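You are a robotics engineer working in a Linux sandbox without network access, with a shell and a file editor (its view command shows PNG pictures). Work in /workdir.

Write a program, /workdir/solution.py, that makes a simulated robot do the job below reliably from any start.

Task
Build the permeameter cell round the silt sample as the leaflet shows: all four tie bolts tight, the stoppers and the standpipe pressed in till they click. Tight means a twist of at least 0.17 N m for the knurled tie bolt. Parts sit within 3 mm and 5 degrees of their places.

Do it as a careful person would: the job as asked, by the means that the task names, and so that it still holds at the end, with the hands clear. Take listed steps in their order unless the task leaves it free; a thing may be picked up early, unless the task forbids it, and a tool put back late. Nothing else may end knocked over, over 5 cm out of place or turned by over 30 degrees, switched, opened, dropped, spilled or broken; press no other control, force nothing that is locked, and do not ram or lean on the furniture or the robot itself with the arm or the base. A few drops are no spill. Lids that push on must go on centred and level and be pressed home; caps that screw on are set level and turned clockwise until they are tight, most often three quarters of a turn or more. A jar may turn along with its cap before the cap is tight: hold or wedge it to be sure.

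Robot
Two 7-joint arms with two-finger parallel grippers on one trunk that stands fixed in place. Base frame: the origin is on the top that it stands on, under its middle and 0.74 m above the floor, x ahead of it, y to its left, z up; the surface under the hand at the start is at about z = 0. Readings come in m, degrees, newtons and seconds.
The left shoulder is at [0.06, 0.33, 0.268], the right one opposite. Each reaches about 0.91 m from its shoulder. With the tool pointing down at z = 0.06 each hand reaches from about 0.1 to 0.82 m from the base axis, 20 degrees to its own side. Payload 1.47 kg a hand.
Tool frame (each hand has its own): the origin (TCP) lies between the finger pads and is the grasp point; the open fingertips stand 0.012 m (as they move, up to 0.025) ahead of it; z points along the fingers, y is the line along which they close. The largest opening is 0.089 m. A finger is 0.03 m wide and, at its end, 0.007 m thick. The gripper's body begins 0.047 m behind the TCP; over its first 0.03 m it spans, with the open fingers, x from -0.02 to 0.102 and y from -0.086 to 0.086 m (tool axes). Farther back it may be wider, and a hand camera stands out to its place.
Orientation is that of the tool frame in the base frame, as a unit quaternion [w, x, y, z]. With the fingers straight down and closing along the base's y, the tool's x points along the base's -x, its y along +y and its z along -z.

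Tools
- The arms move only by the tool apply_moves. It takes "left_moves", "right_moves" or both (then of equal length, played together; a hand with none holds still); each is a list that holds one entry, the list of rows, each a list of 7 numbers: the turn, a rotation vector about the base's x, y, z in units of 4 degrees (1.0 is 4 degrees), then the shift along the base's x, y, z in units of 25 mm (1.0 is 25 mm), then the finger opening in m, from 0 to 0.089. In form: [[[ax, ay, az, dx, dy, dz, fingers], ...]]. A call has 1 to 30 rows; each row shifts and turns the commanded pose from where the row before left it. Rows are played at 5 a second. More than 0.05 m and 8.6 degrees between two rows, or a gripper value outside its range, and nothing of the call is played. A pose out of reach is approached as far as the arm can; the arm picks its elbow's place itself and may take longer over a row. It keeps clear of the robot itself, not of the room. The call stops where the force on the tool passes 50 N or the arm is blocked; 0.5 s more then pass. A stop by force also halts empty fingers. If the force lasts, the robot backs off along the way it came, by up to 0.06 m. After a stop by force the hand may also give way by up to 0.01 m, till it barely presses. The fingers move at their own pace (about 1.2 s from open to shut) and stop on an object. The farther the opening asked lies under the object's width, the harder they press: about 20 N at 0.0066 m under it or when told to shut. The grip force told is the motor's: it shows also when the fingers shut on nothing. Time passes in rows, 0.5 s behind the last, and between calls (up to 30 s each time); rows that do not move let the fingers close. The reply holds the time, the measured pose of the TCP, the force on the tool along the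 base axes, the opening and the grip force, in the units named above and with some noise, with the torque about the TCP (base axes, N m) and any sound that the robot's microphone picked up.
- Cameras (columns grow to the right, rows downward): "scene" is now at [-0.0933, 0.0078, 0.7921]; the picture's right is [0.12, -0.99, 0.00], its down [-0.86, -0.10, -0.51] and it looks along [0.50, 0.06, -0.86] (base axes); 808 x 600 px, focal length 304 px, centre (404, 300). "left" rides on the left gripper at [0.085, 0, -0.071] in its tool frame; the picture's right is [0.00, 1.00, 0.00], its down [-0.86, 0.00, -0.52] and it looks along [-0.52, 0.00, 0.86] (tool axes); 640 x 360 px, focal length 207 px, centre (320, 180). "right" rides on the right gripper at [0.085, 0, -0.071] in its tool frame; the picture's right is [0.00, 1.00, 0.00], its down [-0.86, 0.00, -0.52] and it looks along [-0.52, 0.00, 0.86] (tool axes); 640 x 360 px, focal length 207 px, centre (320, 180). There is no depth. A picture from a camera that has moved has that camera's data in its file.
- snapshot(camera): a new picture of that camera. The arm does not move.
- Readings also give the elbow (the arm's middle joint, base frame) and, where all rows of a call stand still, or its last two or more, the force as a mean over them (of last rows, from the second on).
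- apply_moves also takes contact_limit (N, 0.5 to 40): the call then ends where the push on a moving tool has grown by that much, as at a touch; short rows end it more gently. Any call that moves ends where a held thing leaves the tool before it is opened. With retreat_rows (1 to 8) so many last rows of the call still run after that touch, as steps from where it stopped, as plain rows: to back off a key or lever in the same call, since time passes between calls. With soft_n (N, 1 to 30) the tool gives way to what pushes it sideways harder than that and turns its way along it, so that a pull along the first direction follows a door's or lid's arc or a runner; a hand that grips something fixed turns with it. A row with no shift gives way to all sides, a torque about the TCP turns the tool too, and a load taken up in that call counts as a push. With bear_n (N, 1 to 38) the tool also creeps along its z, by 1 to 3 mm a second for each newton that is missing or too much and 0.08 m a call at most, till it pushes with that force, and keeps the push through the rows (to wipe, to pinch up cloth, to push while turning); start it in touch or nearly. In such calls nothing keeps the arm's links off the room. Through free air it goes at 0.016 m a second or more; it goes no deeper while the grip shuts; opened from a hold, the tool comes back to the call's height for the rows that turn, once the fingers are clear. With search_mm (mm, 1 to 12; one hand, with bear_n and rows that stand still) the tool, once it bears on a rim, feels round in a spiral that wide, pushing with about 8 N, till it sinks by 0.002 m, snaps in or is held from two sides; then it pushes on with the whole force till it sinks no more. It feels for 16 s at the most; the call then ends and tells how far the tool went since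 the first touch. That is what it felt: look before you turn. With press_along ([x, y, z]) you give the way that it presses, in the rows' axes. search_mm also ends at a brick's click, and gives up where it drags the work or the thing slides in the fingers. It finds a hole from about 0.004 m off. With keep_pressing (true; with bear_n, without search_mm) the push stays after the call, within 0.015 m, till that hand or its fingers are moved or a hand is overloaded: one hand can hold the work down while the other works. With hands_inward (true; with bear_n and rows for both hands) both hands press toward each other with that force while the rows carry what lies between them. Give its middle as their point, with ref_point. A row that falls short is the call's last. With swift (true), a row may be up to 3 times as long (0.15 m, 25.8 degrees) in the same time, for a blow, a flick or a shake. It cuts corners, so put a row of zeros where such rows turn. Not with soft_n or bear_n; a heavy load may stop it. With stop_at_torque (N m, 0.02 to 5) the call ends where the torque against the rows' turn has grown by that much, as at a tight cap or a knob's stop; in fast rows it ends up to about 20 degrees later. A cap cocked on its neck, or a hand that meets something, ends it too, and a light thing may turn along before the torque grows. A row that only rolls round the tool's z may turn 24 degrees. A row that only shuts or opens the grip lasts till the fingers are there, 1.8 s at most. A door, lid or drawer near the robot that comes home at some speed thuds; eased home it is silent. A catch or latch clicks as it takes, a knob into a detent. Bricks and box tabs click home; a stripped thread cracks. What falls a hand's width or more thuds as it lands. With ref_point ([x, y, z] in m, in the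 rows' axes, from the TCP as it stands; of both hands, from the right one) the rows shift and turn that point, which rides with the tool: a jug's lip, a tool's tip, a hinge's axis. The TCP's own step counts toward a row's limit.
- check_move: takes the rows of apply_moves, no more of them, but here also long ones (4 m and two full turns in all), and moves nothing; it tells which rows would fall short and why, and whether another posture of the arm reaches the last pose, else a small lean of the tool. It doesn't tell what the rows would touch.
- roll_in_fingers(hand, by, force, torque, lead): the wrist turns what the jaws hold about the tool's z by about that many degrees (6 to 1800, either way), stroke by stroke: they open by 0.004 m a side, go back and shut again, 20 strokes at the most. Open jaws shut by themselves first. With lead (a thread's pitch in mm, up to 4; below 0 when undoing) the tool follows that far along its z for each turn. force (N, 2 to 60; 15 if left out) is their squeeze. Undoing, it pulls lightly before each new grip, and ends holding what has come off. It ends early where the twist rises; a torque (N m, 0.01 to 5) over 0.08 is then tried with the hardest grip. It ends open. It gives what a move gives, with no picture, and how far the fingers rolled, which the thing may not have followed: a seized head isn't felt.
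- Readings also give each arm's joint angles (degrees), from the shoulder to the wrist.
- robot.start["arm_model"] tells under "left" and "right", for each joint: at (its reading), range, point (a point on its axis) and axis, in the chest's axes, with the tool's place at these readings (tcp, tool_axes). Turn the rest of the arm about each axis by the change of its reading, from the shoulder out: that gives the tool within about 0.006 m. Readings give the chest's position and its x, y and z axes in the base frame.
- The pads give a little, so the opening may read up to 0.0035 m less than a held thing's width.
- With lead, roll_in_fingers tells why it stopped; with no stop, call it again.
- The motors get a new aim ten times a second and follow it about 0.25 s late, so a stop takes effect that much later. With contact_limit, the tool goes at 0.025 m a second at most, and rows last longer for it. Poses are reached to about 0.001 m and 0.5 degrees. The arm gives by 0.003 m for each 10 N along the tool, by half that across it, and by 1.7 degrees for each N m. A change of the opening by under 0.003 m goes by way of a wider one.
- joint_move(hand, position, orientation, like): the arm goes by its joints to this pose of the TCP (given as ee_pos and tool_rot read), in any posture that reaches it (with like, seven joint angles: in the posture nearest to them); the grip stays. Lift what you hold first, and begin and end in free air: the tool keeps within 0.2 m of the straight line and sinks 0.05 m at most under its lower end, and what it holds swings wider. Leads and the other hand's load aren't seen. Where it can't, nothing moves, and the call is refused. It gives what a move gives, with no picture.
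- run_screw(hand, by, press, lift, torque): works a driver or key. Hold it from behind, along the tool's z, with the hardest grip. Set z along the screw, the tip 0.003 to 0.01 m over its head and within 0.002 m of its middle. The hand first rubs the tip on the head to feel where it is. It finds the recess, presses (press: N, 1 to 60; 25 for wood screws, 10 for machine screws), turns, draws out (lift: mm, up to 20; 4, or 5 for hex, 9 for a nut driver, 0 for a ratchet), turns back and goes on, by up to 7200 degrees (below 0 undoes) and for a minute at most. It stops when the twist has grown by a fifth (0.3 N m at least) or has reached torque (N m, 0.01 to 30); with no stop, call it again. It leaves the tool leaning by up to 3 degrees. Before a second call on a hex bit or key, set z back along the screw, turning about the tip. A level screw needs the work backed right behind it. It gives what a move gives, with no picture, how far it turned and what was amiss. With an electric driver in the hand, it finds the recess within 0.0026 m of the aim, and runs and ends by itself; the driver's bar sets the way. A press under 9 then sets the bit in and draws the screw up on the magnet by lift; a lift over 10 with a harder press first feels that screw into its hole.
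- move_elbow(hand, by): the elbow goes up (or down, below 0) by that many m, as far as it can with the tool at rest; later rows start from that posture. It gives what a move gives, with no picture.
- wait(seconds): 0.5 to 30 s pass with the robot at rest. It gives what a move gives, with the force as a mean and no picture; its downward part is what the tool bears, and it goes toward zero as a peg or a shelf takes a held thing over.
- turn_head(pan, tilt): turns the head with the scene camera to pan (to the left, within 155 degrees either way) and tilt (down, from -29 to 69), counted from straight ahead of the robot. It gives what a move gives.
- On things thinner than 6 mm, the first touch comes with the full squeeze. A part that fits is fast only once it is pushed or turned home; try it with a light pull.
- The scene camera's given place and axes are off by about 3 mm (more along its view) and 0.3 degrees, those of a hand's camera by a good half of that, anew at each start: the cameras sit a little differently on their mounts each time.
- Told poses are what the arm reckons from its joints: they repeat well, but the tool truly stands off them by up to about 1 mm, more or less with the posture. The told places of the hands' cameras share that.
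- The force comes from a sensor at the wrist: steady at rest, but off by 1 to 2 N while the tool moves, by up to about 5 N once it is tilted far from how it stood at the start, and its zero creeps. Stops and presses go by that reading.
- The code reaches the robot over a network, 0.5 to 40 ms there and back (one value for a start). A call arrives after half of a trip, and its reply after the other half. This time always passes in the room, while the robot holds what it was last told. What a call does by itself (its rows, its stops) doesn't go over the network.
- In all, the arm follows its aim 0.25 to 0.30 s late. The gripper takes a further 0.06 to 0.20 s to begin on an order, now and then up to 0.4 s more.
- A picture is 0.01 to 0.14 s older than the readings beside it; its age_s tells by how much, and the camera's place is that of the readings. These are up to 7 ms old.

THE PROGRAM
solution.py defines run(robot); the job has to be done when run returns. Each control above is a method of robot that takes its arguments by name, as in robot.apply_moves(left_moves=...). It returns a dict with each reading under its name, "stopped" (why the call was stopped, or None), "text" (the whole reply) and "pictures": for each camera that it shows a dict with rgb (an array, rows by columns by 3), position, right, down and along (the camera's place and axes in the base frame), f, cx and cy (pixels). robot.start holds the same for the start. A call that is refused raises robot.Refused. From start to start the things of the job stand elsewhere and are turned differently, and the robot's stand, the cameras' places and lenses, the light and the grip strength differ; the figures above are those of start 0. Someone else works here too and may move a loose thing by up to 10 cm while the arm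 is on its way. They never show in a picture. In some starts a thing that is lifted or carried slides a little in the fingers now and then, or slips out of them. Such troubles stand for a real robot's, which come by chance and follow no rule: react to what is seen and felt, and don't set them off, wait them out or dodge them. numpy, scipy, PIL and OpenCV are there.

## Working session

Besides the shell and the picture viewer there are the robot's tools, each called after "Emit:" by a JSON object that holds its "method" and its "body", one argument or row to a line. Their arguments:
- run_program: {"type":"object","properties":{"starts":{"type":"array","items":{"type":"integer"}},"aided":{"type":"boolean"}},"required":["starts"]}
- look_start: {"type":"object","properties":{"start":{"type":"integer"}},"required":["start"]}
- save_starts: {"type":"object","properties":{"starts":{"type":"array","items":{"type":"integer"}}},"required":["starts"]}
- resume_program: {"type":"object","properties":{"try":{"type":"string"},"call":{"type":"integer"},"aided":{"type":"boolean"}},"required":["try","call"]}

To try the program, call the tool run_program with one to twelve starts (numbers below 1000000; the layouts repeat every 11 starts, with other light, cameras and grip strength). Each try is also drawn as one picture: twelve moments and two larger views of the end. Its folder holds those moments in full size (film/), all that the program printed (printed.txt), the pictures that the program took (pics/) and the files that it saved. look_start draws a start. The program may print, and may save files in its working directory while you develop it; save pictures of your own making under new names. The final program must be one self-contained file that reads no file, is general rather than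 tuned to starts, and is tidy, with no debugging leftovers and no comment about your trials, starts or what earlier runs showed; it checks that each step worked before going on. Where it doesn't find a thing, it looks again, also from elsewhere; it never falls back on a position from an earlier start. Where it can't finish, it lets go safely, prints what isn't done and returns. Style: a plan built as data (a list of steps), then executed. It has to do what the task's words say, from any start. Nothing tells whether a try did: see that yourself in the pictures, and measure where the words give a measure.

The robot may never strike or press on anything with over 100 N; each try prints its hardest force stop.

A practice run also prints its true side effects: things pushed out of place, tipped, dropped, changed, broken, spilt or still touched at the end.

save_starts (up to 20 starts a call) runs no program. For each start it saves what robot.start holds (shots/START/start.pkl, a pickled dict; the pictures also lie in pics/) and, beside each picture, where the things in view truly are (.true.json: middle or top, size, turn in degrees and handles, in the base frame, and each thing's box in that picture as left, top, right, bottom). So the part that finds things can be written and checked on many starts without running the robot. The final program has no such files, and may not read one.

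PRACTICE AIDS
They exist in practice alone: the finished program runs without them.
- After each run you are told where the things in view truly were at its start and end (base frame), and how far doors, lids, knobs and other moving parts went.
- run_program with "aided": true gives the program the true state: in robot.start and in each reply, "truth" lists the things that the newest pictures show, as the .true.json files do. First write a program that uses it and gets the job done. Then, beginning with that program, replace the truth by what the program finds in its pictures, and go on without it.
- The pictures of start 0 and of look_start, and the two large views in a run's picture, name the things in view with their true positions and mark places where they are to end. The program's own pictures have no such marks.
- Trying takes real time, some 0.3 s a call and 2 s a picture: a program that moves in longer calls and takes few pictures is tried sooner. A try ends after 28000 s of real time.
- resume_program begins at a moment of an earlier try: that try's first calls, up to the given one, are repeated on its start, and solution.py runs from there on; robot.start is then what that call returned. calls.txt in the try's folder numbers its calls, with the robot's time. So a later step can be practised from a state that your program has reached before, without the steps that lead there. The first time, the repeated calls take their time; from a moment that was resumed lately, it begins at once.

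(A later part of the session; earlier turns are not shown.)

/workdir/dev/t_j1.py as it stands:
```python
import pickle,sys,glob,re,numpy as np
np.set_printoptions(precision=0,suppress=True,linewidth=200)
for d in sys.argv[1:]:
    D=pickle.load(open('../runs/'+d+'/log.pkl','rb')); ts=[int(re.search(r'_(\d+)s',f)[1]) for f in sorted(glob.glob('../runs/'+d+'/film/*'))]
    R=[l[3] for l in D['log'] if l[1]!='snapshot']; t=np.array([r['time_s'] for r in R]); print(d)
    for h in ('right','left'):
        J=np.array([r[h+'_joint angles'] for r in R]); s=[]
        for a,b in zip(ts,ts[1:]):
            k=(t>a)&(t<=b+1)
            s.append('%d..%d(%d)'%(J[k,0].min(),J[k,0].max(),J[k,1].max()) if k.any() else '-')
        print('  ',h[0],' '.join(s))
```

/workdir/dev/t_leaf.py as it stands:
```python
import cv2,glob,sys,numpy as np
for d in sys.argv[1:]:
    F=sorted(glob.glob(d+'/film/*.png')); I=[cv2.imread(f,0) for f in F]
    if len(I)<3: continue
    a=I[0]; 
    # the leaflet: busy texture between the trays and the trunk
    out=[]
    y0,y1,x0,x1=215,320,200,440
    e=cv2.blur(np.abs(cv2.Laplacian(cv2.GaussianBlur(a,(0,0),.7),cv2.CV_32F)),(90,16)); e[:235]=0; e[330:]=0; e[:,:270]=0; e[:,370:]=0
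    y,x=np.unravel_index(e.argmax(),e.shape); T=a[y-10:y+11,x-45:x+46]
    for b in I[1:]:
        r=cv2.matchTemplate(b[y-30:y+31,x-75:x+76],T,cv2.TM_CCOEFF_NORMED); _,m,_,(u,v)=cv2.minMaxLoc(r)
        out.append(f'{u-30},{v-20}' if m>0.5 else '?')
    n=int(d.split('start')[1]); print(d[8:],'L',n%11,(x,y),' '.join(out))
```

```bash
cd /workdir/dev; ls; wc -l p1_vision.py p2_arm.py p3_job.py; python3 t_leaf.py ../runs/029_*; python3 t_j1.py 029_start3007 029_start3008 029_start3001 029_start3003 029_start3005 029_start3000; grep -c leant ../runs/029_*/trace.txt
```

```text
brief.sh
build.sh
devtail.py
drops.pkl
e1.py
e2.py
e3.py
e4.py
e5.py
e6.py
e7.py
ed.py
final.sh
final_024.py
final_026.py
geo.py
lib0.py
lib1.py
m2.py
m3.py
m4.py
meas.py
o1.txt
o2.txt
o3.txt
o4.txt
o5.txt
o6.txt
p1_old.py
p1_v19.py
p1_v22.py
p1_v27.py
p1_vision.py
p2_arm.py
p2_v19.py
p2_v22.py
p2_v28.py
p3_job.py
p3_old.py
p3_v19.py
p3_v22.py
p3_v25.py
p3_v27.py
p3_v28.py
t_bundle.py
t_cache.py
t_cal.py
t_col.py
t_col2.py
t_d.py
t_dims.py
t_dr2.py
t_dr3.py
t_drops.py
t_elb.py
t_end.py
t_find.py
t_ik.py
t_ik2.py
t_ik3.py
t_inv.py
t_j1.py
t_leaf.py
t_load.py
t_marg.py
t_pipe.py
t_post.py
t_rim.py
t_seq.py
t_slip.py
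t_sr.py
t_tmp.py
t_tmp2.py
t_tray.py
t_tum.py
t_v.py
x1.py
x10.py
x11.py
x2.py
x3.py
x4.py
x5.py
x6.py
x7.py
x8.py
x9.py
xrun.py
  722 p1_vision.py
  189 p2_arm.py
  938 p3_job.py
 1849 total
029_start3000 L 8 (np.int64(294), np.int64(245)) 0,0 0,0 0,0 0,0 0,0 0,0 0,0 0,0 0,0 0,0 0,0
029_start3001 L 9 (np.int64(315), np.int64(252)) 0,0 0,0 0,0 0,0 0,0 0,0 0,0 0,0 0,0 0,0 0,0
029_start3003 L 0 (np.int64(276), np.int64(297)) 0,0 0,0 0,0 0,0 0,0 0,0 0,0 0,0 0,0 0,0 0,0
029_start3005 L 2 (np.int64(324), np.int64(254)) 0,0 0,0 0,0 0,0 0,0 0,0 0,0 0,0 0,0 0,0 0,0
029_start3007 L 4 (np.int64(342), np.int64(261)) 0,0 0,0 0,0 0,0 0,0 0,0 0,0 0,0 0,0 0,0 0,0
029_start3008 L 5 (np.int64(355), np.int64(291)) 0,0 0,0 0,0 0,0 0,0 0,0 0,0 0,0 0,0 0,0 0,0
029_start3007
   r 39..51(4) 33..41(30) 34..60(32) 30..69(34) 33..73(24) 40..52(-3) 39..40(-14) 39..39(-14) 39..39(-14) 39..39(-14) 39..39(-14)
   l 39..71(22) 37..42(21) 37..37(-11) 37..37(-11) 37..37(-11) 37..72(31) 18..66(30) 21..51(28) 27..62(25) 15..51(29) 28..60(25)
029_start3008
   r 38..58(34) 36..45(37) 39..65(48) 39..74(50) 38..76(46) 40..60(41) 40..40(-5) 39..40(-5) 39..39(-5) 39..39(-5) 39..39(-5)
   l 40..58(9) 26..42(11) 36..36(-9) 36..36(-9) 36..36(-9) 35..58(37) 11..78(24) 9..62(8) 15..59(10) 13..57(10) 30..57(9)
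029_start3001
   r 30..44(7) 35..42(8) 36..59(32) 36..64(22) 29..79(34) 35..64(4) 40..40(-15) 39..40(-15) 39..39(-15) 39..39(-15) 39..39(-15)
   l 41..55(19) 36..55(18) 37..37(-12) 37..37(-12) 37..37(-12) 37..70(28) 20..64(25) 22..59(14) 24..37(22) 19..52(26) 28..59(22)
029_start3003
   r 35..45(16) 33..44(8) 33..79(33) 40..109(35) 27..82(34) 35..64(12) 39..39(-14) 38..39(-14) 38..38(-14) 38..38(-14) 38..38(-14)
   l 39..65(30) 36..41(32) 37..37(-10) 37..37(-10) 37..37(-10) 33..51(31) 15..67(39) 19..52(45) 19..52(40) 11..44(40) 11..56(38)
029_start3005
   r 33..50(23) 34..43(8) 33..55(34) 27..63(35) 27..82(35) 35..59(18) 37..38(-14) 37..37(-14) 37..37(-14) 36..37(-14) 36..36(-14)
   l 42..83(30) 35..45(32) 39..40(-12) 39..39(-12) 39..39(-12) 37..60(37) 27..66(38) 14..59(34) 23..59(37) 13..44(39) 11..58(37)
029_start3000
   r 39..45(11) 34..46(25) 33..54(32) 28..63(33) 27..87(35) 34..60(4) 41..41(-14) 40..41(-14) 40..40(-14) 40..40(-14) 40..40(-14)
   l 43..78(30) 36..42(28) 36..36(-10) 36..36(-10) 36..36(-10) 34..63(32) 25..71(36) 23..60(35) 7..51(34) 9..43(37) 14..60(23)
../runs/029_start3000/trace.txt:0
../runs/029_start3001/trace.txt:0
../runs/029_start3003/trace.txt:0
../runs/029_start3005/trace.txt:0
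../runs/029_start3007/trace.txt:0
../runs/029_start3008/trace.txt:0
```

```bash
cd /workdir/dev; cat p3_job.py
```

```text
# ---------------------------------------------------------------- the bench

CLEARANCE = 15
LOW_PARTS, TALL_PARTS = 62, 160         # the heights of what may stand anywhere
LEAFLET = Solid(pose_at(288, lean_y=-32) @ pose_at(x=-100), -100, 280, 100, 700)      # the room left to its stand
EASIEST_FIRST = [HEAD, RING, STONE, STOPPER, BUSH, BOLT, PIPE, GASKET, SPRING, COLLAR]


@dataclass(eq=False)
class Thing:
    part: Part
    pose: np.ndarray
    sure: bool = True           # whether its height and lean are known
    failed: tuple = ()          # the places at which a hand did not get it
    step: "Step" = None         # the step that built it in

    @property
    def body(self):
        return self.part.body(self.pose)

    @property
    def middle(self):
        return self.part.middle(self.pose)

    @property
    def is_askew(self):
        return tilt_of(self.pose) > 3

    @property
    def is_stored(self):
        return abs(self.pose[2, 3] - self.part.stored_at) < 2.5 and not self.is_askew

    @property
    def is_plain(self):
        """Whether it should be easy to take."""
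        return self.is_stored and not self.failed

    @property
    def opening(self):
        """How far the fingers open round it."""
        if self.is_askew:
            return self.part.width + self.part.room + 6
        return self.part.width + (self.part.room if self.is_plain else 7)

    def wall_at(self, yaw):
        """The point of a gasket's wall that a hand at a yaw can take."""
        side, normal = apply(pose_at(yaw=yaw), (0, 1, 0)), self.pose[:3, 2]
        outward = side * normal[2] - [0, 0, side @ normal]
        return self.middle + self.part.aside * outward / max(np.linalg.norm(outward), 1e-6)

    def hands_on(self, yaw):
        """The hands that may take it at a yaw.

        A round part that is askew is taken by its level diameter, one that lies on its side also aslant, round its axis.
        """
        part, (*place, _, lean_x, lean_y) = self.part, numbers_of(self.pose)
        if self.is_askew and part is GASKET:
            x, y, z = self.wall_at(yaw)
            tips = [pose_at(x, y, max(z - 7, 0.6), yaw)]
        elif self.is_askew and part is not HEAD:
            uphill = self.pose[:3, :2] @ self.pose[2, :2] / np.linalg.norm(self.pose[2, :2])
            tips = [pose_at(*self.middle - 7 * uphill, yaw) @ pose_at(lean_x=lean) @ pose_at(z=-7)
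                    for lean in ((0, 22, -22) if tilt_of(self.pose) > 70 else (0,))]
        else:
            height = part.tips if self.is_stored else max(part.tips, 0.6)
            tips = [pose_at(*place, yaw, lean_x, lean_y) @ pose_at(y=part.aside, z=height, lean_y=part.lean)]
        return [numbers_of(tip @ pose_at(z=tips_ahead(part.width)), yaw) for tip in tips]

    def misfit(self, hand):
        """A measure of how poor a hold that hand would get: skew or aslant on a round part, low on a gasket."""
        if self.is_askew and self.part is GASKET:
            return (self.middle[2] + self.part.aside * np.linalg.norm(self.pose[:2, 2]) - self.wall_at(hand[3])[2]) ** 2 / 2
        if self.is_askew and self.part is not HEAD:
            skew = wrap(hand[3] - bearing(self.pose[:2, 2]), 180) * np.linalg.norm(self.pose[:2, 2])
            return skew ** 2 / 3 + 2 * np.linalg.norm(hand[4:])
        return 0.0


def turned(hand, other):
    """A measure, in degrees, of how differently two hands are turned."""
    return abs(hand[3] - other[3]) + 2 * np.linalg.norm(hand[4:] - other[4:])


def bodies(things):
    return [s for thing in things for s in thing.body]


def nearest(values, value):
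    return min(values, key=lambda v: abs(v - value))


def row_yaw(things):
    """The direction of the line that some things stand on."""
    places = np.array([thing.pose[:2, 3] for thing in things])
    return bearing(np.linalg.svd(places - places.mean(0))[2][0])


class Bench:
    """What is known to stand on the bench."""

    def __init__(self, base):
        self.cell, self.loose, self.rack, self.rims = [Thing(BASE, base)], [], [], []
        self.tray_yaw, self.homes = None, []        # homes: the things as they were first found in the trays

    @property
    def base(self):
        return self.cell[0].pose

    def built(self, part):
        return next((thing for thing in self.cell if thing.part is part), None)

    def lying(self, part):
        return [thing for thing in self.loose if thing.part is part]

    def solids(self, without=None):
        """The bodies of all things but one; a bolt is left out with its rack."""
        things = [thing for thing in self.cell + self.loose if thing is not without]
        return bodies(things) + ([] if without and without.part is BOLT else self.rack)

    def shift_cell(self, thing, pose):
        """Takes a new pose of a thing of the cell, and of all that was built on it."""
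        shift = pose @ inverse(thing.pose)
        for other in self.cell[self.cell.index(thing):]:
            other.pose = shift @ other.pose

    def take_inventory(self, looks, wanted):
        """Finds the wanted parts in the trays, from groups of views, each with its middle."""
        self.loose, self.rims = [], [rim for views, middle in looks for rim in find_rims(views, middle)]
        for part in sorted(wanted, key=EASIEST_FIRST.index):
            known = self.solids(Thing(part, None))
            hits = [(*hit, views) for views, middle in looks
                    for hit in search(views, part, part.stored_at, middle, 240, known, in_tray=True)]
            found = []
            for score, pose, views in sorted(hits, key=lambda hit: -hit[0]):
                if score > 0.68 and len(found) < wanted[part] and all(apart(pose, t.pose) > 1.5 * part.radius for t in found):
                    height = fit(views, part, pose, STANDING, known).pose[2, 3]
                    found.append(Thing(part, pose, sure=abs(height - part.stored_at) < 4.5))
                    note("   found", part.name, round(score, 2), pose[:2, 3], round(height - part.stored_at, 1))
            self.loose += found
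            if all(home.part is not part for home in self.homes):
                self.homes += map(replace, found)
            self.infer_holders()

    def infer_holders(self):
        """Takes the bolts' rack and the direction of the gaskets' rest from the parts that they hold."""
        bolts, gaskets = ([thing for thing in self.lying(part) if thing.is_stored] for part in (BOLT, GASKET))
        if len(bolts) >= max(2, len(self.rack)):
            self.rack = [Solid(pose_at(*bolt.pose[:2, 3], 0, row_yaw(bolts)), 0, 131, 27, 12) for bolt in bolts]
        if len(gaskets) == 2 and self.tray_yaw is None:
            self.tray_yaw = row_yaw(gaskets)

    def is_vacant(self, middles, without=None):
        """Whether a part's middle can be at some points, beside all that is known."""
        others = [thing.middle for thing in self.cell + self.loose if thing is not without]
        return np.all([LEAFLET.gap(middles) > 5] + [s.gap(middles) > -4 for s in self.solids(without)]
                      + [np.linalg.norm(middles - other, axis=-1) > 12 for other in others], axis=0)

    def has_room(self, thing, pose):
        """Whether a thing can be in a pose, without reaching into anything that is known."""
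        part = thing.part
        core = apply(pose, np.vstack([spots(share * part.height, 0.7 * part.solids[-1].half_x) for share in (0.2, 0.8)]))
        return self.is_vacant(part.middle(pose), thing) and all(s.gap(core).min() > -3 for s in [*self.solids(thing), LEAFLET])

    def resting_places(self, part, around):
        """Where a part may have come to rest: round a point on the bench or in a tray, or on the cell."""
        places = [grid(around, 171, {2, max(2, part.stored_at - 2)}, 3)]
        for s in bodies(self.cell) if apart(pose_at(*around), self.base) < 240 else ():
            top = grid(s.pose[:2, 3], np.hypot(s.half_x, s.half_y or 0), [s.top], 3)
            places.append(top[s.gap(top) < 1])
        places = np.vstack(places)
        return places[self.is_vacant(places + [0, 0, min(part.radius, part.height / 2)], Thing(part, None))]

    def free_spots(self, part):
        """Poses on the floor of the trays that parts have left, and that have room for this one."""
        spots = [home.pose for home in self.homes if home.part.stored_at == TRAY_FLOOR and home.part.radius > part.radius - 8]
        return [spot for spot in spots if all(s.gap(apply(spot, (0, 0, 8))) > min(part.radius + 8, 50) for s in self.solids())]

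    def crowding(self, hand, opening, without=None):
        """A measure of how near a hand comes to things; zero where it is well clear."""
        shell = apply(pose_at(*hand), hand_shell(opening))
        gaps = np.array([s.gap(shell).min() for s in [*self.solids(without), *self.rims, LEAFLET]])
        return np.sum(np.maximum(0.0, 10 - gaps) ** 2 + 150 * (gaps < 1))

    def clear_heights(self, hands, points, floor, extra):
        """For some places of a hand: how high it must be for points that ride with it to pass over all things."""
        riding = np.array([apply(pose_at(*hand[:2], 0, *hand[3:]), points) for hand in hands])
        under = np.full(riding.shape[:2], float(floor))
        for s in self.solids():
            near = s.gap(riding * [1, 1, 0] + [0, 0, s.top]) < CLEARANCE
            under[near] = np.maximum(under[near], s.top + extra)
        return (under - riding[..., 2]).max(1) + CLEARANCE

    def way(self, start, goal, points, floor, extra):
        """Places on a way that rises straight up, keeps clear of all things by an extra, and comes straight down."""
        count = int(np.ceil(max(np.hypot(*(goal - start)[:2]) / 30, (abs(goal - start)[3:]).sum() / 7.9, 1)))
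        places = np.linspace(start, goal, 3 * count + 1)
        heights = maximum_filter1d(self.clear_heights(places, points, floor, extra), 9, mode="nearest")
        heights[[0, -1]] = np.maximum(heights[[0, -1]], (start[2], goal[2]))
        places[:, 2] = np.minimum(np.maximum.accumulate(heights), np.maximum.accumulate(heights[::-1])[::-1])
        places[:, 2] = maximum_filter1d(places[:, 2], 3, mode="nearest")
        return [*places[::3], *[goal] * int(places[-1, 2] > goal[2])]


# ---------------------------------------------------------------- the job

SIDES = {"right": -1, "left": 1}
TRAY_MIDDLES = [(470, -280), (470, 280)]                # ahead of the robot, and to the left of the base
OTHER_MIDDLES = [(470, -110), (470, 110), (600, -280), (600, 280), (470, -390), (470, 390)]
ROUND_LOOKS = [(90, -40), (30, 65), (-85, 5)]           # places of the hand: ahead of a middle, and outward
PARKED = (480, 330, 330)
NUDGES = [(1.2, 0), (-1.2, 0), (0, 1.2), (0, -1.2), (2.4, 0), (-2.4, 0), (0, 2.4), (0, -2.4)]
THREAD_PITCH, STROKE, TORQUE = 1.0, 300, 0.24
TRIES = 8


@dataclass
class Load:
    """A part in a hand."""
    arm: Arm
    thing: Thing
    grasp: np.ndarray           # where the hand took it
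    taken: np.ndarray           # its pose in the hand then
    gripped: float              # the length of it that then lay between the fingers
    shown: float = 0.0          # how far below that the camera then showed it
    slid: float = 0.0           # how far it has slid down since

    @property
    def pose(self):
        return self.taken @ pose_at(z=-self.slid)

    @property
    def origin(self):
        return (self.arm.pose @ self.pose)[:3, 3]

    @property
    def points(self):
        return np.vstack([s.faces() for s in self.thing.part.body(self.pose)])

    @property
    def sag(self):
        """The extra clearance that it needs, should it slide as far as the fingers can still hold it."""
        return max(0.0, self.gripped - self.slid + 4 - CLEARANCE)

    @property
    def righting_lean(self):
        """How far the hand must lean for the part to fall onto its foot when it is let go."""
        part, tilt = self.thing.part, np.degrees(np.arctan2(self.pose[0, 2], self.pose[2, 2]))
        safe = np.degrees(np.arctan2(2 * part.radius, part.height)) - 22
        tilt -= 180 * (part.reversible and tilt > 72)
        return np.clip(np.clip(tilt, -safe, safe) - tilt, -30, 65)

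    def is_held(self):
        fits = abs(self.arm.width - self.thing.part.width) < (9 if self.thing.is_askew else 2.5)
        return fits and self.arm.reading("gripper_force") > 3

    def slide_in(self, view):
        return slide_of(view, self.thing.part, self.arm.pose @ self.taken)

    def watch(self, view):
        slid = self.slide_in(view) - self.shown
        self.slid = slid if slid > 1.8 else 0.0
        note("slid", round(slid, 1))


class Job:
    def __init__(self, robot):
        self.robot, self.todo = robot, list(PLAN)
        self.arms = {side: Arm(robot, side) for side in SIDES}
        self.bench = self.active = self.load = self.lost_at = None

    # ---- getting about

    def use(self, side):
        """The arm of that side, with the other out of its way."""
        if self.active and self.active.side != side:
            self.park(self.active)
        self.active = self.arms[side]
        return self.active

    def side_of(self, place):
        return "left" if place[1] > self.bench.base[1, 3] else "right"

    def side_for(self, thing):
        """The side that a thing is taken from: its own, or near the cell that of its tray."""
        home = next((home for home in self.bench.homes if home.part is thing.part), thing)
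        return self.side_of(0.8 * thing.middle + 0.2 * home.middle)

    def park(self, arm):
        x, out, z = PARKED
        self.travel(arm, np.array([x, SIDES[arm.side] * out + self.bench.base[1, 3], z, arm.home_yaw, 0, 0]), floor=TALL_PARTS)

    def leap(self, arm, goal):
        """Takes an empty hand by its joints, well over all things, to above a place."""
        height = max(TALL_PARTS, *(s.top for s in self.bench.solids())) + 85
        if arm.aim[2] < height - 5:
            arm.move(at_least(arm.aim, height))
        arm.leap(at_least(goal, height))

    def travel(self, arm, goal, opening=None, floor=LOW_PARTS):
        """Goes to the goal over all that is in the way; a load is carried low, so that it can't fall far."""
        points, extra = np.vstack([hand_shell(arm.opening), hand_shell(opening or arm.opening)]), 0.0
        if self.load:
            points, floor, extra = np.vstack([points, self.load.points]), TRAY_RIM, self.load.sag
        elif arm.is_wound or np.hypot(*(goal - arm.aim)[:2]) > 140:
            self.leap(arm, goal)
        arm.move(*self.bench.way(arm.aim, goal, points, floor, extra), opening=opening, still=2)

    def look_from(self, arm, hand, floor=LOW_PARTS):
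        """A view from a place, or from as near it as leaves the hand reach and room."""
        hand = shifted(hand, *arm.strain(hand))
        while self.bench.crowding(hand, arm.opening):
            hand = shifted(hand, z=20)
        self.travel(arm, hand, floor=floor)
        return arm.view()

    def look_at(self, arm, point, distance, yaw):
< truncated lines 319-627 >
            stops.append((over + 0.8 * any(nudge), nudge))
        if sink(min(stops)[1]) > proud + max(8, load.gripped):
            raise Trouble(f"the {step.part.name} does not go down to its seat")
        return False

    def let_go(self, step):
        """Opens the fingers, and counts the part to the cell."""
        self.load.arm.set_opening(step.part.width + step.part.room)
        self.load = None
        self.bench.cell.append(Thing(step.part, self.seat_of(step), step=step))

    def strike_off(self, place=None):
        """Counts the part last let go as lost, at its seat or at a place; it may have knocked the open stack."""
        seat = self.bench.cell.pop().pose[:2, 3]
        self.lost_at = seat if place is None else place
        if np.linalg.norm(self.lost_at - seat) < 150 and self.bench.cell[-1].step and not self.bench.built(HEAD):
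            self.todo.insert(0, Step("check the stack", Job.check_stack))

    def is_placed(self, step):
        return self.bench.cell[-1].step is step

    def looks_seated(self, thing):
        """Rises from a part that was set down, and looks whether it sits right."""
        arm, part = self.active, thing.part
        clear = thing.pose[2, 3] + max(part.tips + 45, part.height + 10) + tips_ahead(part.width)
        arm.move(at_least(arm.aim, clear), pace=15, still=2)
        found = fit([arm.view()], part, thing.pose, (3, 3, 0.05, 3 * (part is HEAD), 0, 0))
        note("placed", part.name, numbers_of(inverse(thing.pose) @ found.pose)[:4], round(found.match, 2), round(found.seen, 2))
        off, turn = apart(found.pose, thing.pose), wrap(yaw_of(found.pose) - yaw_of(thing.pose))
        if part is HEAD and found.match > 0.6:
            thing.pose = pose_at(*found.pose[:2, 3], thing.pose[2, 3], yaw_of(found.pose))
        return found.match > 0.45 and off < 2.5 and abs(turn) < 3

    def over_top(self, thing):
        """Brings the fingertips over a thing's top; returns the hand's height at which they should meet it."""
        arm, part = self.active, thing.part
        hand = np.array([*thing.pose[:2, 3], thing.pose[2, 3] + part.height + tips_ahead(part.feeler), arm.aim[3], 0, 0])
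        arm.move(at_least(arm.aim, hand[2] + 14), shifted(hand, z=14), opening=part.feeler, still=3)
        return hand[2]

    def probe(self, thing, beyond=2.5):
        """Feels for a thing's top; returns how far over its place that is, or None if nothing is met."""
        arm, height = self.active, self.over_top(thing)
        met = arm.feel(14 + beyond, 2.5)
        over = arm.pose[2, 3] - height
        arm.move(shifted(arm.aim, z=12))
        note("probed", thing.part.name, met, round(over, 1))
        return over if met else None

    def centre(self, step):
        """Pushes a part toward the middle of its seat, with the fingers on either side of it."""
        arm, part, seat = self.active, step.part, self.seat_of(step)
        width = part.width if part is HEAD else 2 * part.radius

        def hand_at(yaw):
            return np.array([*seat[:2, 3], seat[2, 3] + part.tips + tips_ahead(width), yaw, 0, 0])

        yaws = self.yaws(arm, yaw_of(seat)) if part is HEAD else [y for y in self.yaws(arm) if 65 < abs(y - arm.aim[3]) < 115]
        hand = hand_at(self.best_yaw(arm, hand_at, width + 12, yaws, self.bench.cell[-1]))
        self.travel(arm, shifted(hand, z=part.height - part.tips + 14), width + 12)
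        if self.reach_round(arm, hand, width) < 6:
            hand, across = arm.aim, apply(pose_at(yaw=hand[3]), (0, 0.8, 0))
            arm.set_opening(width + 0.5)
            arm.move(shifted(hand, *across), shifted(hand, *-across), hand)
            arm.set_opening(width + 12)

    def settle(self, step, felt_down):
        """Makes sure that the part last set down is on its seat, and helps it there."""
        thing = self.bench.cell[-1]
        for helped in range(5):
            looks_right = self.looks_seated(thing)
            if looks_right and felt_down:
                return
            is_spared = looks_right and thing.part is BUSH      # a push on a bush would rock the loose head plate
            over = self.probe(thing, 0.0 if is_spared else 2.5)
            if over is None and not is_spared:
                break
            if (over or 0) < 1.8 and (looks_right or helped > 1):
                return
            self.centre(step)
            felt_down = False
        self.strike_off()
        raise Trouble(f"the {thing.part.name} is not on its seat")

    # ---- the kinds of step

    def set_down(self, step, sure=True, **feeling):
        felt_down = False
        if not self.is_placed(step):
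            self.bring(step)
            felt_down = self.lower(step, **feeling)
            self.let_go(step)
        self.settle(step, sure and felt_down)

    def stack(self, step):
        """Sets a part down on the one before."""
        self.set_down(step, limit=3, proud=2.8, beyond=3)

    def drop_round(self, step):
        """Lets a gasket down over a stone, till the inner finger rests on that, and drops it round it."""
        self.set_down(step, sure=False, limit=3, proud=17, beyond=0)

    def set_in(self, step):
        """Sets a bush in its hole, without pushing on the loose head plate."""
        self.set_down(step, limit=2, proud=2.2, beyond=-0.3)

    def insert(self, step):
        """Passes a bolt through its bush into its socket."""
        if not self.is_placed(step):
            self.bring(step)
            self.lower(step, limit=2.5, proud=12, beyond=3)
            self.let_go(step)
        elif self.probe(self.bench.cell[-1]) is None:
            self.strike_off()
            raise Trouble("the bolt is not in its socket")

    def plug(self, step):
        """Presses a part into its port till it clicks."""
        if not self.is_placed(step):
            arm = self.bring(step)
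            arm.clicked = False
            self.lower(step, limit=3, proud=8, beyond=0)
            for force, options in ((7, {}), (11, {"search_mm": 3})):
                if not arm.clicked:
                    arm.bear(force, **options)
                    note("pressed", force, arm.clicked, self.load.origin - self.seat_of(step)[:3, 3], arm.reading("force"))
            if not arm.clicked and self.load.origin[2] - step.seat[2] > 4:
                raise Trouble(f"the {step.part.name} does not enter its port")
            self.let_go(step)
        arm, thing = self.active, self.bench.cell[-1]
        if not arm.clicked:
            self.over_top(thing)
            arm.feel(17, 3)
            arm.bear(22)
        if not self.looks_seated(thing) or not arm.clicked:
            over = self.probe(thing)
            if over is None:
                self.strike_off()
            if over is None or over > 1.5:
                arm.clicked = False
                raise Trouble(f"the {step.part.name} is not home")

    # ---- the bolts

    def bolt_at(self, corner):
        return next(thing for thing in self.bench.cell if thing.part is BOLT and thing.step.seat[:2] == corner)

    def grip_on(self, bolt):
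        """The place of the hand that holds a bolt's knob."""
        return np.array([*bolt.pose[:2, 3], bolt.pose[2, 3] + BOLT.tips + tips_ahead(BOLT.width)])

    def reach_knob(self, bolt):
        """Brings the open fingers round a bolt's knob."""
        arm, grip = self.active, self.grip_on(bolt)
        if arm.is_wound:
            self.leap(arm, np.array([*grip, arm.home_yaw, 0, 0]))
        if np.linalg.norm(grip - arm.aim[:3]) > 4:
            hand = np.array([*grip, arm.mid_wrist + np.clip(arm.wrist_angle, -100, 100), 0, 0])
            arm.move(at_least(arm.aim, grip[2] + 28), shifted(hand, z=28), opening=BOLT.width + BOLT.room)
            if arm.feel(28, 5):
                raise Trouble("the fingers met something on their way round a knob")
        return arm

    def run_down(self, step):
        """Spins a bolt down to the step's height with long strokes, and feels that it has got there."""
        bolt = self.bolt_at(step.seat[:2])
        way = bolt.pose[2, 3] - step.seat[2]
        strokes = int(np.ceil(way / THREAD_PITCH * 360 / STROKE - 0.1))
        for _ in range(strokes):
            arm, turn, grip = self.reach_knob(bolt), way / THREAD_PITCH * 360 / strokes, self.grip_on(bolt)
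            start = np.array([*grip, arm.mid_wrist + turn / 2, 0, 0])
            rows = arm.rows_to(np.array([*grip, arm.aim[3], 0, 0])) + arm.rows_to(start)
            rows += arm.rows_at_rest(1, BOLT.width - BOLT.squeeze) + arm.rows_to(start - [0, 0, way / strokes, turn, 0, 0])
            stopped = arm.play(rows + arm.rows_at_rest(1, BOLT.width + 7))
            arm.take_stock(0.5)
            if stopped:
                arm.set_opening(BOLT.width + BOLT.room)
                raise Trouble(f"the stroke was stopped ({stopped})")
            bolt.pose = pose_at(z=-way / strokes) @ bolt.pose
        if way > 2:
            over = self.probe(bolt)
            if over is None:
                raise Trouble("the knob is not to be felt")
            if over > 2.5:
                bolt.pose = pose_at(z=over - 1) @ bolt.pose
                raise Trouble("the bolt did not go down as it was turned")

    def tighten(self, step):
        """Goes round the bolts crosswise, a little at a time, till each is tight and the others stay so."""
        tight = 0
        for corner in islice(cycle(CORNERS), 32):
            bolt = self.bolt_at(corner)
            arm = self.reach_knob(bolt)
            arm.reply = self.robot.roll_in_fingers(hand=arm.side, by=240, lead=THREAD_PITCH, torque=TORQUE)
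            arm.take_stock()
            arm.opening, rolled = arm.width, arm.reply["fingers rolled"]
            bolt.pose = pose_at(z=-THREAD_PITCH * rolled / 360) @ bolt.pose
            note("tightened", corner, rolled, arm.reply["stopped"], round(bolt.pose[2, 3], 1))
            tight = 0 if "torque" not in str(arm.reply["stopped"]) else tight + 1 if rolled < 35 else 1
            if tight == len(CORNERS):
                self.bench.built(HEAD).pose[2, 3] = step.seat[2]
                return
        raise Trouble("the bolts do not come tight")

    # ---- when things go wrong

    def recover(self, step):
        """Takes stock of what the working hand holds, and lifts it clear."""
        arm = self.active
        if arm:
            arm.take_stock()
            arm.play(arm.rows_at_rest(4))
            if step.part and self.load and not self.load.is_held():
                place, source = self.load.origin[:2], self.load.thing.middle[:2]
                self.let_go(step)
                if apart(pose_at(*place), self.bench.cell[-1].pose) > 15:      # else it may have dropped onto its seat
                    self.strike_off(0.75 * place + 0.25 * source)
            if not self.load and arm.reading("gripper_force") > 3:
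                arm.set_opening(arm.width + 8)
            arm.play(arm.rows_to(shifted(arm.aim, z=20), 10))
            arm.take_stock()

    def check_stack(self, step):
        """Has the step of the stack's top part checked again, unless something is felt to lie on that."""
        arm, top = self.active, self.bench.cell[-1]

        def hand_at(yaw):
            return np.array([*top.pose[:2, 3], top.pose[2, 3] + top.part.height + tips_ahead(top.part.feeler), yaw, 0, 0])

        hand = hand_at(self.best_yaw(arm, hand_at, top.part.feeler, self.yaws(arm), top))
        self.travel(arm, shifted(hand, z=70), top.part.feeler)
        if not arm.feel(66, 2.5):
            self.todo.insert(1, top.step)

    def put_back(self):
        """Puts what is held back where it was taken from."""
        arm, thing = self.load.arm, self.load.thing
        self.travel(arm, shifted(self.load.grasp, z=thing.part.height))
        arm.feel(thing.part.height + 2, 3)
        arm.set_opening(thing.opening)
        self.load = None

    def withdraw(self, step):
        """Puts back what is held, and gets the working hand clear."""
        if self.load:
            self.put_back()
        if self.active:
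            self.park(self.active)

    def work_off(self):
        """Takes the steps to do in their order, till none is left or one has failed too often."""
        failures = Counter()
        while self.todo and failures[step := self.todo[0]] < TRIES:
            try:
                note("STEP", step.words)
                step.action(self, step)
                self.todo.remove(step)
            except (Trouble, self.robot.Refused) as trouble:
                print(f"{step.words}: {trouble}")
                note("TROUBLE", trouble)
                failures[step] += getattr(trouble, "weight", 1)
                self.recover(step)

    def carry_out(self):
        self.work_off()
        left, self.todo = self.todo, [Step("withdraw", Job.withdraw)]
        self.work_off()
        print("Not done: " + ", ".join(step.words for step in left) if left else "The cell is built.")


# ---------------------------------------------------------------- the plan

@dataclass(frozen=True, eq=False)
class Step:
    words: str
    action: Callable
    part: Part = None           # the part that the step builds in
    on: Part = BASE             # the plate in whose axes its seat is given
    seat: tuple = (0, 0, 0)     # x and y in those axes, and the height over the bench
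    entry: float = 20           # how far over the seat the part arrives


def at_corners(words, action, height, **more):
    return [Step(f"{words} {k}", action, on=HEAD, seat=(*corner, height), **more) for k, corner in enumerate(CORNERS, 1)]


PLAN = [
    Step("find the base", Job.prepare),
    Step("find the parts", Job.survey),
    Step("lay the lower stone", Job.stack, STONE, seat=(0, 0, 21)),
    Step("put on the lower gasket", Job.drop_round, GASKET, seat=(0, 0, 25), entry=25),
    Step("stand the sample ring", Job.stack, RING, seat=(0, 0, 30)),
    Step("lay the upper stone", Job.stack, STONE, seat=(0, 0, 82)),
    Step("put on the upper gasket", Job.drop_round, GASKET, seat=(0, 0, 86), entry=25),
    Step("stand the spring", Job.stack, SPRING, seat=(0, 0, 95), entry=16),
    Step("put on the collar", Job.stack, COLLAR, seat=(0, 0, 91), entry=54),
    Step("put on the head plate", Job.stack, HEAD, seat=(0, 0, 130.8)),
    *at_corners("set in bush", Job.set_in, 140.5, part=BUSH),
    *chain(*zip(at_corners("put in bolt", Job.insert, 30.8, part=BOLT, entry=139),
                at_corners("start bolt", Job.run_down, 26.7))),
    *at_corners("snug bolt", Job.run_down, 26.0),
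    *at_corners("draw down bolt", Job.run_down, 25.4),
    Step("tighten the bolts", Job.tighten, seat=(0, 0, 129.9)),
    Step("press in stopper 1", Job.plug, STOPPER, HEAD, (-PORT_PITCH, 0, 158), entry=23),
    Step("press in stopper 2", Job.plug, STOPPER, HEAD, (PORT_PITCH, 0, 158), entry=23),
    Step("press in the standpipe", Job.plug, PIPE, HEAD, (0, 0, 158), entry=38),
]


def run(robot):
    Job(robot).carry_out()
```

```bash
cd /workdir/dev; sed -n 316,630p p3_job.py
```

```text
        return arm.view()

    def look_at(self, arm, point, distance, yaw):
        place = point - apply(pose_at(yaw=yaw), CAMERA_AT + distance * CAMERA_ALONG)
        return self.look_from(arm, np.array([*place, yaw, 0, 0]))

    def look_round(self, middle):
        """Views of the bench round a place, from three sides."""
        arm = self.use(self.side_of(middle))
        places = [(np.clip(middle[0] + x, 370, 640), middle[1] + SIDES[arm.side] * out) for x, out in ROUND_LOOKS]
        return [self.look_from(arm, np.array([*place, 220, arm.home_yaw, 0, 0]), TALL_PARTS) for place in places]

    def awkwardness(self, arm, hand, opening, without=None):
        """A measure of how little room and reach a hand has at a place, and of how far it is turned."""
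        strain = np.linalg.norm(arm.strain(hand))
        return self.bench.crowding(hand, opening, without) + 2 * strain + abs(hand[3] - arm.home_yaw - 5) / 100

    def best_yaw(self, arm, hand_at, opening, yaws, without=None):
        return min(yaws, key=lambda yaw: self.awkwardness(arm, hand_at(yaw), opening, without))

    @staticmethod
    def yaws(arm, along=None, most=90):
        """The yaws that a hand may work at; with along, only those that lay its x along that direction."""
        if along is None:
            return list(arm.home_yaw + np.arange(-most, most + 1, 7.5))
        turn = wrap(along - arm.home_yaw, 180)
        return [arm.home_yaw + t for t in (turn - 180, turn, turn + 180) if abs(t) < 125]

    # ---- finding things

    def locate_base(self):
        """Finds the base roughly."""
        views = [View(picture) for picture in self.robot.start["pictures"].values()] if self.active is None else []
        for pan in (None, 0, 20, -20):
            if pan is not None:
                for arm in self.arms.values():
                    arm.move(np.array([*arm.aim[:2], PARKED[2], *arm.aim[3:]]),
                             np.array([*np.multiply(PARKED, (1, SIDES[arm.side], 1)), arm.home_yaw, 0, 0]))
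                self.robot.turn_head(pan=pan, tilt=60)
                views = [View(self.robot.snapshot(camera=c)["pictures"][c]) for c in ("scene", *SIDES)]
            fits = [found for found in map(find_base, views) if found]
            if fits:
                return max(fits, key=lambda f: f.match).pose
        raise Trouble("the base does not show")

    def prepare(self, step):
        """Finds the base, and with its help how each hand's camera truly sits."""
        self.bench = Bench(self.locate_base())
        for arm in self.arms.values():
            self.park(arm)
        for side in SIDES:
            arm, views = self.use(side), []
            for distance, turn in ((300, 0), (220, 90), (220, -90)):
                views.append(self.look_at(arm, apply(self.bench.base, (0, 0, 25)), distance, arm.home_yaw + turn))
                found = find_base(views[-1])
                self.bench.cell[0].pose = found.pose if found else self.bench.base
            arm.mount, self.bench.cell[0].pose = calibrate(views)
            note("calibrated", side, arm.mount, numbers_of(self.bench.base))

    def wanted(self):
        """How many parts of each kind are still to be fetched."""
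        return Counter(step.part for step in self.todo if step.part and step is not self.bench.cell[-1].step)

    def lacks(self, part):
        return len(self.bench.lying(part)) < self.wanted()[part]

    def middles(self, places):
        return [np.array([x, self.bench.base[1, 3] + y]) for x, y in places]

    def survey(self, step=None):
        """Finds the parts that are still to be built in: in the trays, else anywhere."""
        middles = sorted(self.middles(TRAY_MIDDLES), key=lambda m: self.side_of(m) != self.active.side)
        looks = [(self.look_round(middle), middle) for middle in middles]
        self.bench.take_inventory(looks, self.wanted())
        for middle in [*middles, *self.middles(OTHER_MIDDLES)]:
            missing = sorted(filter(self.lacks, self.wanted()), key=lambda part: -part.height)
            if missing:
                views = looks.pop(0)[0] if looks else self.look_round(middle)
                for part in missing:
                    self.look_for(part, views, middle)

    def look_for(self, part, views, middle):
        """Finds parts of a kind that lie out of their places, and makes sure of them from nearer by."""
        known, tried = self.bench.solids(Thing(part, None)), []
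        hits = find_astray(views, part, self.bench.resting_places(part, middle), known, 40)
        note("look for", part.name, middle, [(round(s, 2), part.middle(p), round(tilt_of(p))) for s, p in hits[:4]])
        for thing in (Thing(part, pose) for score, pose in hits if score > 0.33):
            is_new = all(np.linalg.norm(thing.middle - other) > 15 for other in tried)
            if self.lacks(part) and len(tried) < 3 and is_new and self.bench.has_room(thing, thing.pose):
                tried.append(thing.middle)
                if self.pin_down(thing):
                    self.bench.loose.append(thing)
                    self.bench.infer_holders()

    def pin_down(self, thing):
        """Takes a thing's height and lean too, from three sides; returns whether it is there."""
        part, known = thing.part, self.bench.solids(thing)
        arm = self.use(self.side_for(thing))
        views = [self.look_at(arm, thing.middle + [0, 0, part.height / 2], 175, arm.home_yaw + turn) for turn in (-75, 0, 75)]
        foot = max(0.0, thing.middle[2] - part.height / 2)
        hits = find_astray(views, part, grid(thing.middle, 12, np.arange(max(0.0, foot - 24), foot + 8, 3), 3), known)
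        note("pinned", part.name, [(round(s, 2), part.middle(p), round(tilt_of(p))) for s, p in hits[:3]])
        for score, pose in hits:
            if score > 0.47 and self.bench.has_room(thing, pose):
                thing.pose, thing.sure = levelled(views, part, pose, known), True
                return True
        return False

    def find(self, part):
        """Looks for a part that was lost: near where it last was, then everywhere."""
        if self.lost_at is not None and self.lacks(part):
            middle, self.lost_at = self.lost_at, None
            self.look_for(part, self.look_round(middle), middle)
            if self.lacks(part):
                self.survey()
        elif not self.bench.lying(part):
            self.survey()
        if not self.bench.lying(part):
            raise Missing(f"no {part.name} is to be seen")

    def watch_cell(self, arm, view):
        """Takes the pose of the top plate of the cell from a view; where it is gone, looks for it."""
        plate = self.bench.built(HEAD) or self.bench.cell[0]
        held = self.load.thing.part.body(arm.pose @ self.load.pose)
        blocks = held + bodies(self.bench.cell[self.bench.cell.index(plate) + 1:])
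        spread = (2, 2, 0.05, 1 if plate.part is HEAD else 0.4, 0, 0)
        found = fit([view], plate.part, plate.pose, spread, blocks, (4.0, 3.0, 2.0, 1.5))
        note("cell", plate.part.name, numbers_of(found.pose)[:4], numbers_of(inverse(plate.pose) @ found.pose)[:4], round(found.match, 2), round(found.seen, 2))
        if found.match > 0.55:
            return self.bench.shift_cell(plate, pose_at(*found.pose[:2, 3], plate.pose[2, 3], yaw_of(found.pose)))
        for turn in (0, 70, -70):
            view = self.look_at(arm, apply(plate.pose, (0, 0, 25)), 260 - self.load.pose[2, 3], arm.home_yaw + turn)
            fits = find_head(view, plate.pose[2, 3]) if plate.part is HEAD else [find_base(view)]
            if fits and fits[0] and fits[0].match > 0.5:
                self.bench.shift_cell(plate, facing(fits[0].pose, plate.pose))
                break
        raise Trouble(f"the {plate.part.name} is not where it was")

    # ---- taking things

    def grasp_for(self, thing, near=None):
        """Where a hand takes a thing, and how awkward that is; with near, turned about as that hand is."""
        arm = self.arms[self.side_for(thing)]

        def cost(hand):
            failures = sum(turned(hand, failed) < 40 for failed in thing.failed)
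            return self.awkwardness(arm, hand, thing.opening, thing) + thing.misfit(hand) + 150 * failures

        along = {HEAD: yaw_of(thing.pose), GASKET: self.bench.tray_yaw if thing.is_stored else None}
        yaws = self.yaws(arm, along.get(thing.part), 90 if thing.is_plain else 120)
        best = min((hand for yaw in yaws for hand in thing.hands_on(yaw)),
                   key=lambda hand: cost(hand) if near is None else turned(hand, near))
        return best, cost(best)

    def approach(self, thing):
        """Brings a hand over a thing, and takes its place anew from there; returns whether it is still there."""
        known = self.bench.solids(thing)
        for _ in range(2):
            if not thing.sure and not self.pin_down(thing):
                break
            arm = self.use(self.side_for(thing))
            self.travel(arm, shifted(self.grasp_for(thing)[0], z=55), thing.opening)
            if thing.is_askew:
                return True
            views, part = [arm.view()], thing.part if thing.is_stored else thing.part.astray
            hits = search(views, part, thing.pose[2, 3], thing.pose[:2, 3], 14, known)
            score, pose = max([*hits, evidence(views, part, thing.pose, known)], key=lambda hit: hit[0])
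            note("close look", part.name, round(score, 2), numbers_of(pose)[:4], round(apart(pose, thing.pose), 1), self.grasp_for(thing))
            thing.sure = score > 0.35 and apart(pose, thing.pose) < 4
            if thing.sure:
                thing.pose = pose
                return True
        return False

    def reach_round(self, arm, hand, width):
        """Feels down to the place for a grip; returns how far short of it the fingers have to shut."""
        if arm.feel(arm.aim[2] - hand[2], 4):
            arm.move(shifted(arm.aim, z=tips_ahead(width) - tips_ahead(arm.opening) + 0.5))
        return arm.aim[2] - hand[2]

    def pose_in_hand(self, arm, thing):
        """A thing's pose between fingers that have shut on it, which centres it and sets it straight."""
        if thing.is_askew:
            return inverse(arm.pose) @ thing.pose
        numbers = numbers_of(thing.pose)
        numbers[3] = self.bench.tray_yaw if thing.part is RING and self.bench.tray_yaw is not None else arm.aim[3]
        x, _, z, yaw, _, lean = numbers_of(inverse(arm.pose) @ pose_at(*numbers))
        return pose_at(x, -thing.part.aside, z, yaw, 0, lean)

    def take_up(self, part):
        """Takes up a part of that kind as it lies."""
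        self.find(part)
        thing = min(self.bench.lying(part),
                    key=lambda t: (len(t.failed), round(self.grasp_for(t)[1] / 20), apart(t.pose, self.bench.base)))
        if not self.approach(thing):
            self.bench.loose.remove(thing)
            self.lost_at = thing.middle[:2]
            raise Trouble(f"the {part.name} is not where it was")
        arm = self.active
        grasp = self.grasp_for(thing, arm.aim)[0]
        gripped = max(s.top for s in thing.body) + tips_ahead(part.width) - grasp[2]
        thing.sure, thing.failed = False, (*thing.failed, grasp)
        arm.align(shifted(grasp, z=min(gripped + 8, 55)), (0, 0, 0))
        short = self.reach_round(arm, grasp, part.width)
        if short > (9 if thing.is_askew else max(min(6, gripped - 2), gripped - 12)):
            raise Trouble(f"the fingers met something on their way round the {part.name}")
        arm.set_opening(part.width - part.squeeze)
        load = Load(arm, thing, arm.aim.copy(), self.pose_in_hand(arm, thing), gripped - short)
        if not load.is_held():
            arm.set_opening(thing.opening)
            raise Trouble(f"the fingers did not get the {part.name}")
        self.load = load
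        self.bench.loose.remove(thing)
        load.shown = 0.0 if thing.is_askew else load.slide_in(arm.view())
        note("taken", numbers_of(load.taken), arm.width, "shown", round(load.shown, 1))
        arm.move(shifted(arm.aim, z=25), pace=10)

    def set_right(self):
        """Lets a load that is askew fall onto its foot on a free spot."""
        load, arm, thing = self.load, self.load.arm, self.load.thing
        points = np.vstack([hand_shell(arm.opening), load.points])

        def hand_at(spot, yaw):
            turn = pose_at(yaw=yaw) @ pose_at(lean_y=load.righting_lean)
            height = TRAY_FLOOR - apply(turn, points)[:, 2].min()
            return numbers_of(pose_at(*spot[:2, 3] - thing.part.middle(turn @ load.pose)[:2], height) @ turn, yaw)

        def yaws_at(spot):
            if load.righting_lean > 20 and thing.part is not HEAD:      # the wrist has room only on the outer side
                return arm.home_yaw - SIDES[arm.side] * np.array([75, 90])
            return self.yaws(arm, yaw_of(spot) if thing.part is HEAD else None)

        choices = [(spot, hand_at(spot, yaw)) for spot in self.bench.free_spots(thing.part) for yaw in yaws_at(spot)]
        if not choices:
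            raise Trouble(f"there is no room to set the {thing.part.name} right")
        spot, hand = min(choices, key=lambda choice: self.awkwardness(arm, choice[1], thing.opening))
        note("set right", spot[:2, 3], load.righting_lean, hand, self.awkwardness(arm, hand, thing.opening))
        self.travel(arm, shifted(hand, z=12))
        self.check_load()
        arm.feel(50, 4)
        arm.play(arm.rows_at_rest(6, thing.opening))
        self.load = None
        self.bench.loose.append(Thing(thing.part, spot, sure=False))

    def fetch(self, part):
        """Gets a part of that kind upright in a hand."""
        for _ in range(4):
            if self.load is None:
                self.take_up(part)
            if not self.load.thing.is_askew:
                return
            self.set_right()
        raise Trouble(f"the {part.name} does not stay upright")

    # ---- placing things

    def seat_of(self, step):
        """The pose that a step's part is to end in."""
        plate = self.bench.built(step.on).pose
        return pose_at(*apply(plate, (*step.seat[:2], 0))[:2], step.seat[2], yaw_of(plate))

    def hand_for(self, step, yaw):
        """Where the hand stands when its load is on the seat."""
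        load = self.load
        seat = pose_at(*self.seat_of(step)[:3, 3], yaw + yaw_of(load.pose))
        return numbers_of(seat @ inverse(load.pose), yaw)

    def check_load(self):
        if not self.load.is_held():
            raise Trouble(f"the {self.load.thing.part.name} slipped out of the fingers")

    def bring(self, step):
        """Fetches the step's part and lines it up over its seat."""
        self.fetch(step.part)
        load, arm, part = self.load, self.load.arm, step.part

        def yaws():
            return self.yaws(arm, yaw_of(self.seat_of(step)) - yaw_of(load.pose) if part in (HEAD, RING) else None)

        yaw = self.best_yaw(arm, lambda y: self.hand_for(step, y), part.width + part.room, yaws())
        self.travel(arm, shifted(self.hand_for(step, yaw), z=step.entry + load.sag))
        self.check_load()
        view = arm.view()
        load.watch(view)
        self.watch_cell(arm, view)
        arm.align(shifted(self.hand_for(step, nearest(yaws(), yaw)), z=step.entry + load.sag - 6), load.pose[:3, 3])
        note("lined up", self.load.origin - self.seat_of(step)[:3, 3])
        return arm

    def lower(self, step, limit, proud, beyond):
        """Feels the load down to its seat, and round about where it stays more than proud over it.

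        Returns whether it is surely down: one that has slid in the fingers only seems to stay up.
        """
        load, arm, stops = self.load, self.load.arm, []
        middle = pose_at(*arm.aim)

        def sink(nudge):
            if stops:
                above = shifted(arm.aim, z=3)
                arm.move(above, np.array([*apply(middle, (*nudge, 0))[:2], *above[2:]]))
            arm.feel(load.origin[2] - step.seat[2] + beyond + load.slid * (beyond > 0), limit)
            self.check_load()
            if not stops and load.origin[2] - step.seat[2] > proud:
                load.watch(arm.view())
            note("lowered", bool(arm.reply["stopped"]), round(load.origin[2] - step.seat[2], 1), arm.reading("force"))
            return load.origin[2] - step.seat[2]

        for nudge in [(0, 0), *NUDGES]:
            over = sink(nudge)
            if over < proud:
                return over + load.slid < proud
            stops.append((over + 0.8 * any(nudge), nudge))
        if sink(min(stops)[1]) > proud + max(8, load.gripped):
            raise Trouble(f"the {step.part.name} does not go down to its seat")
```

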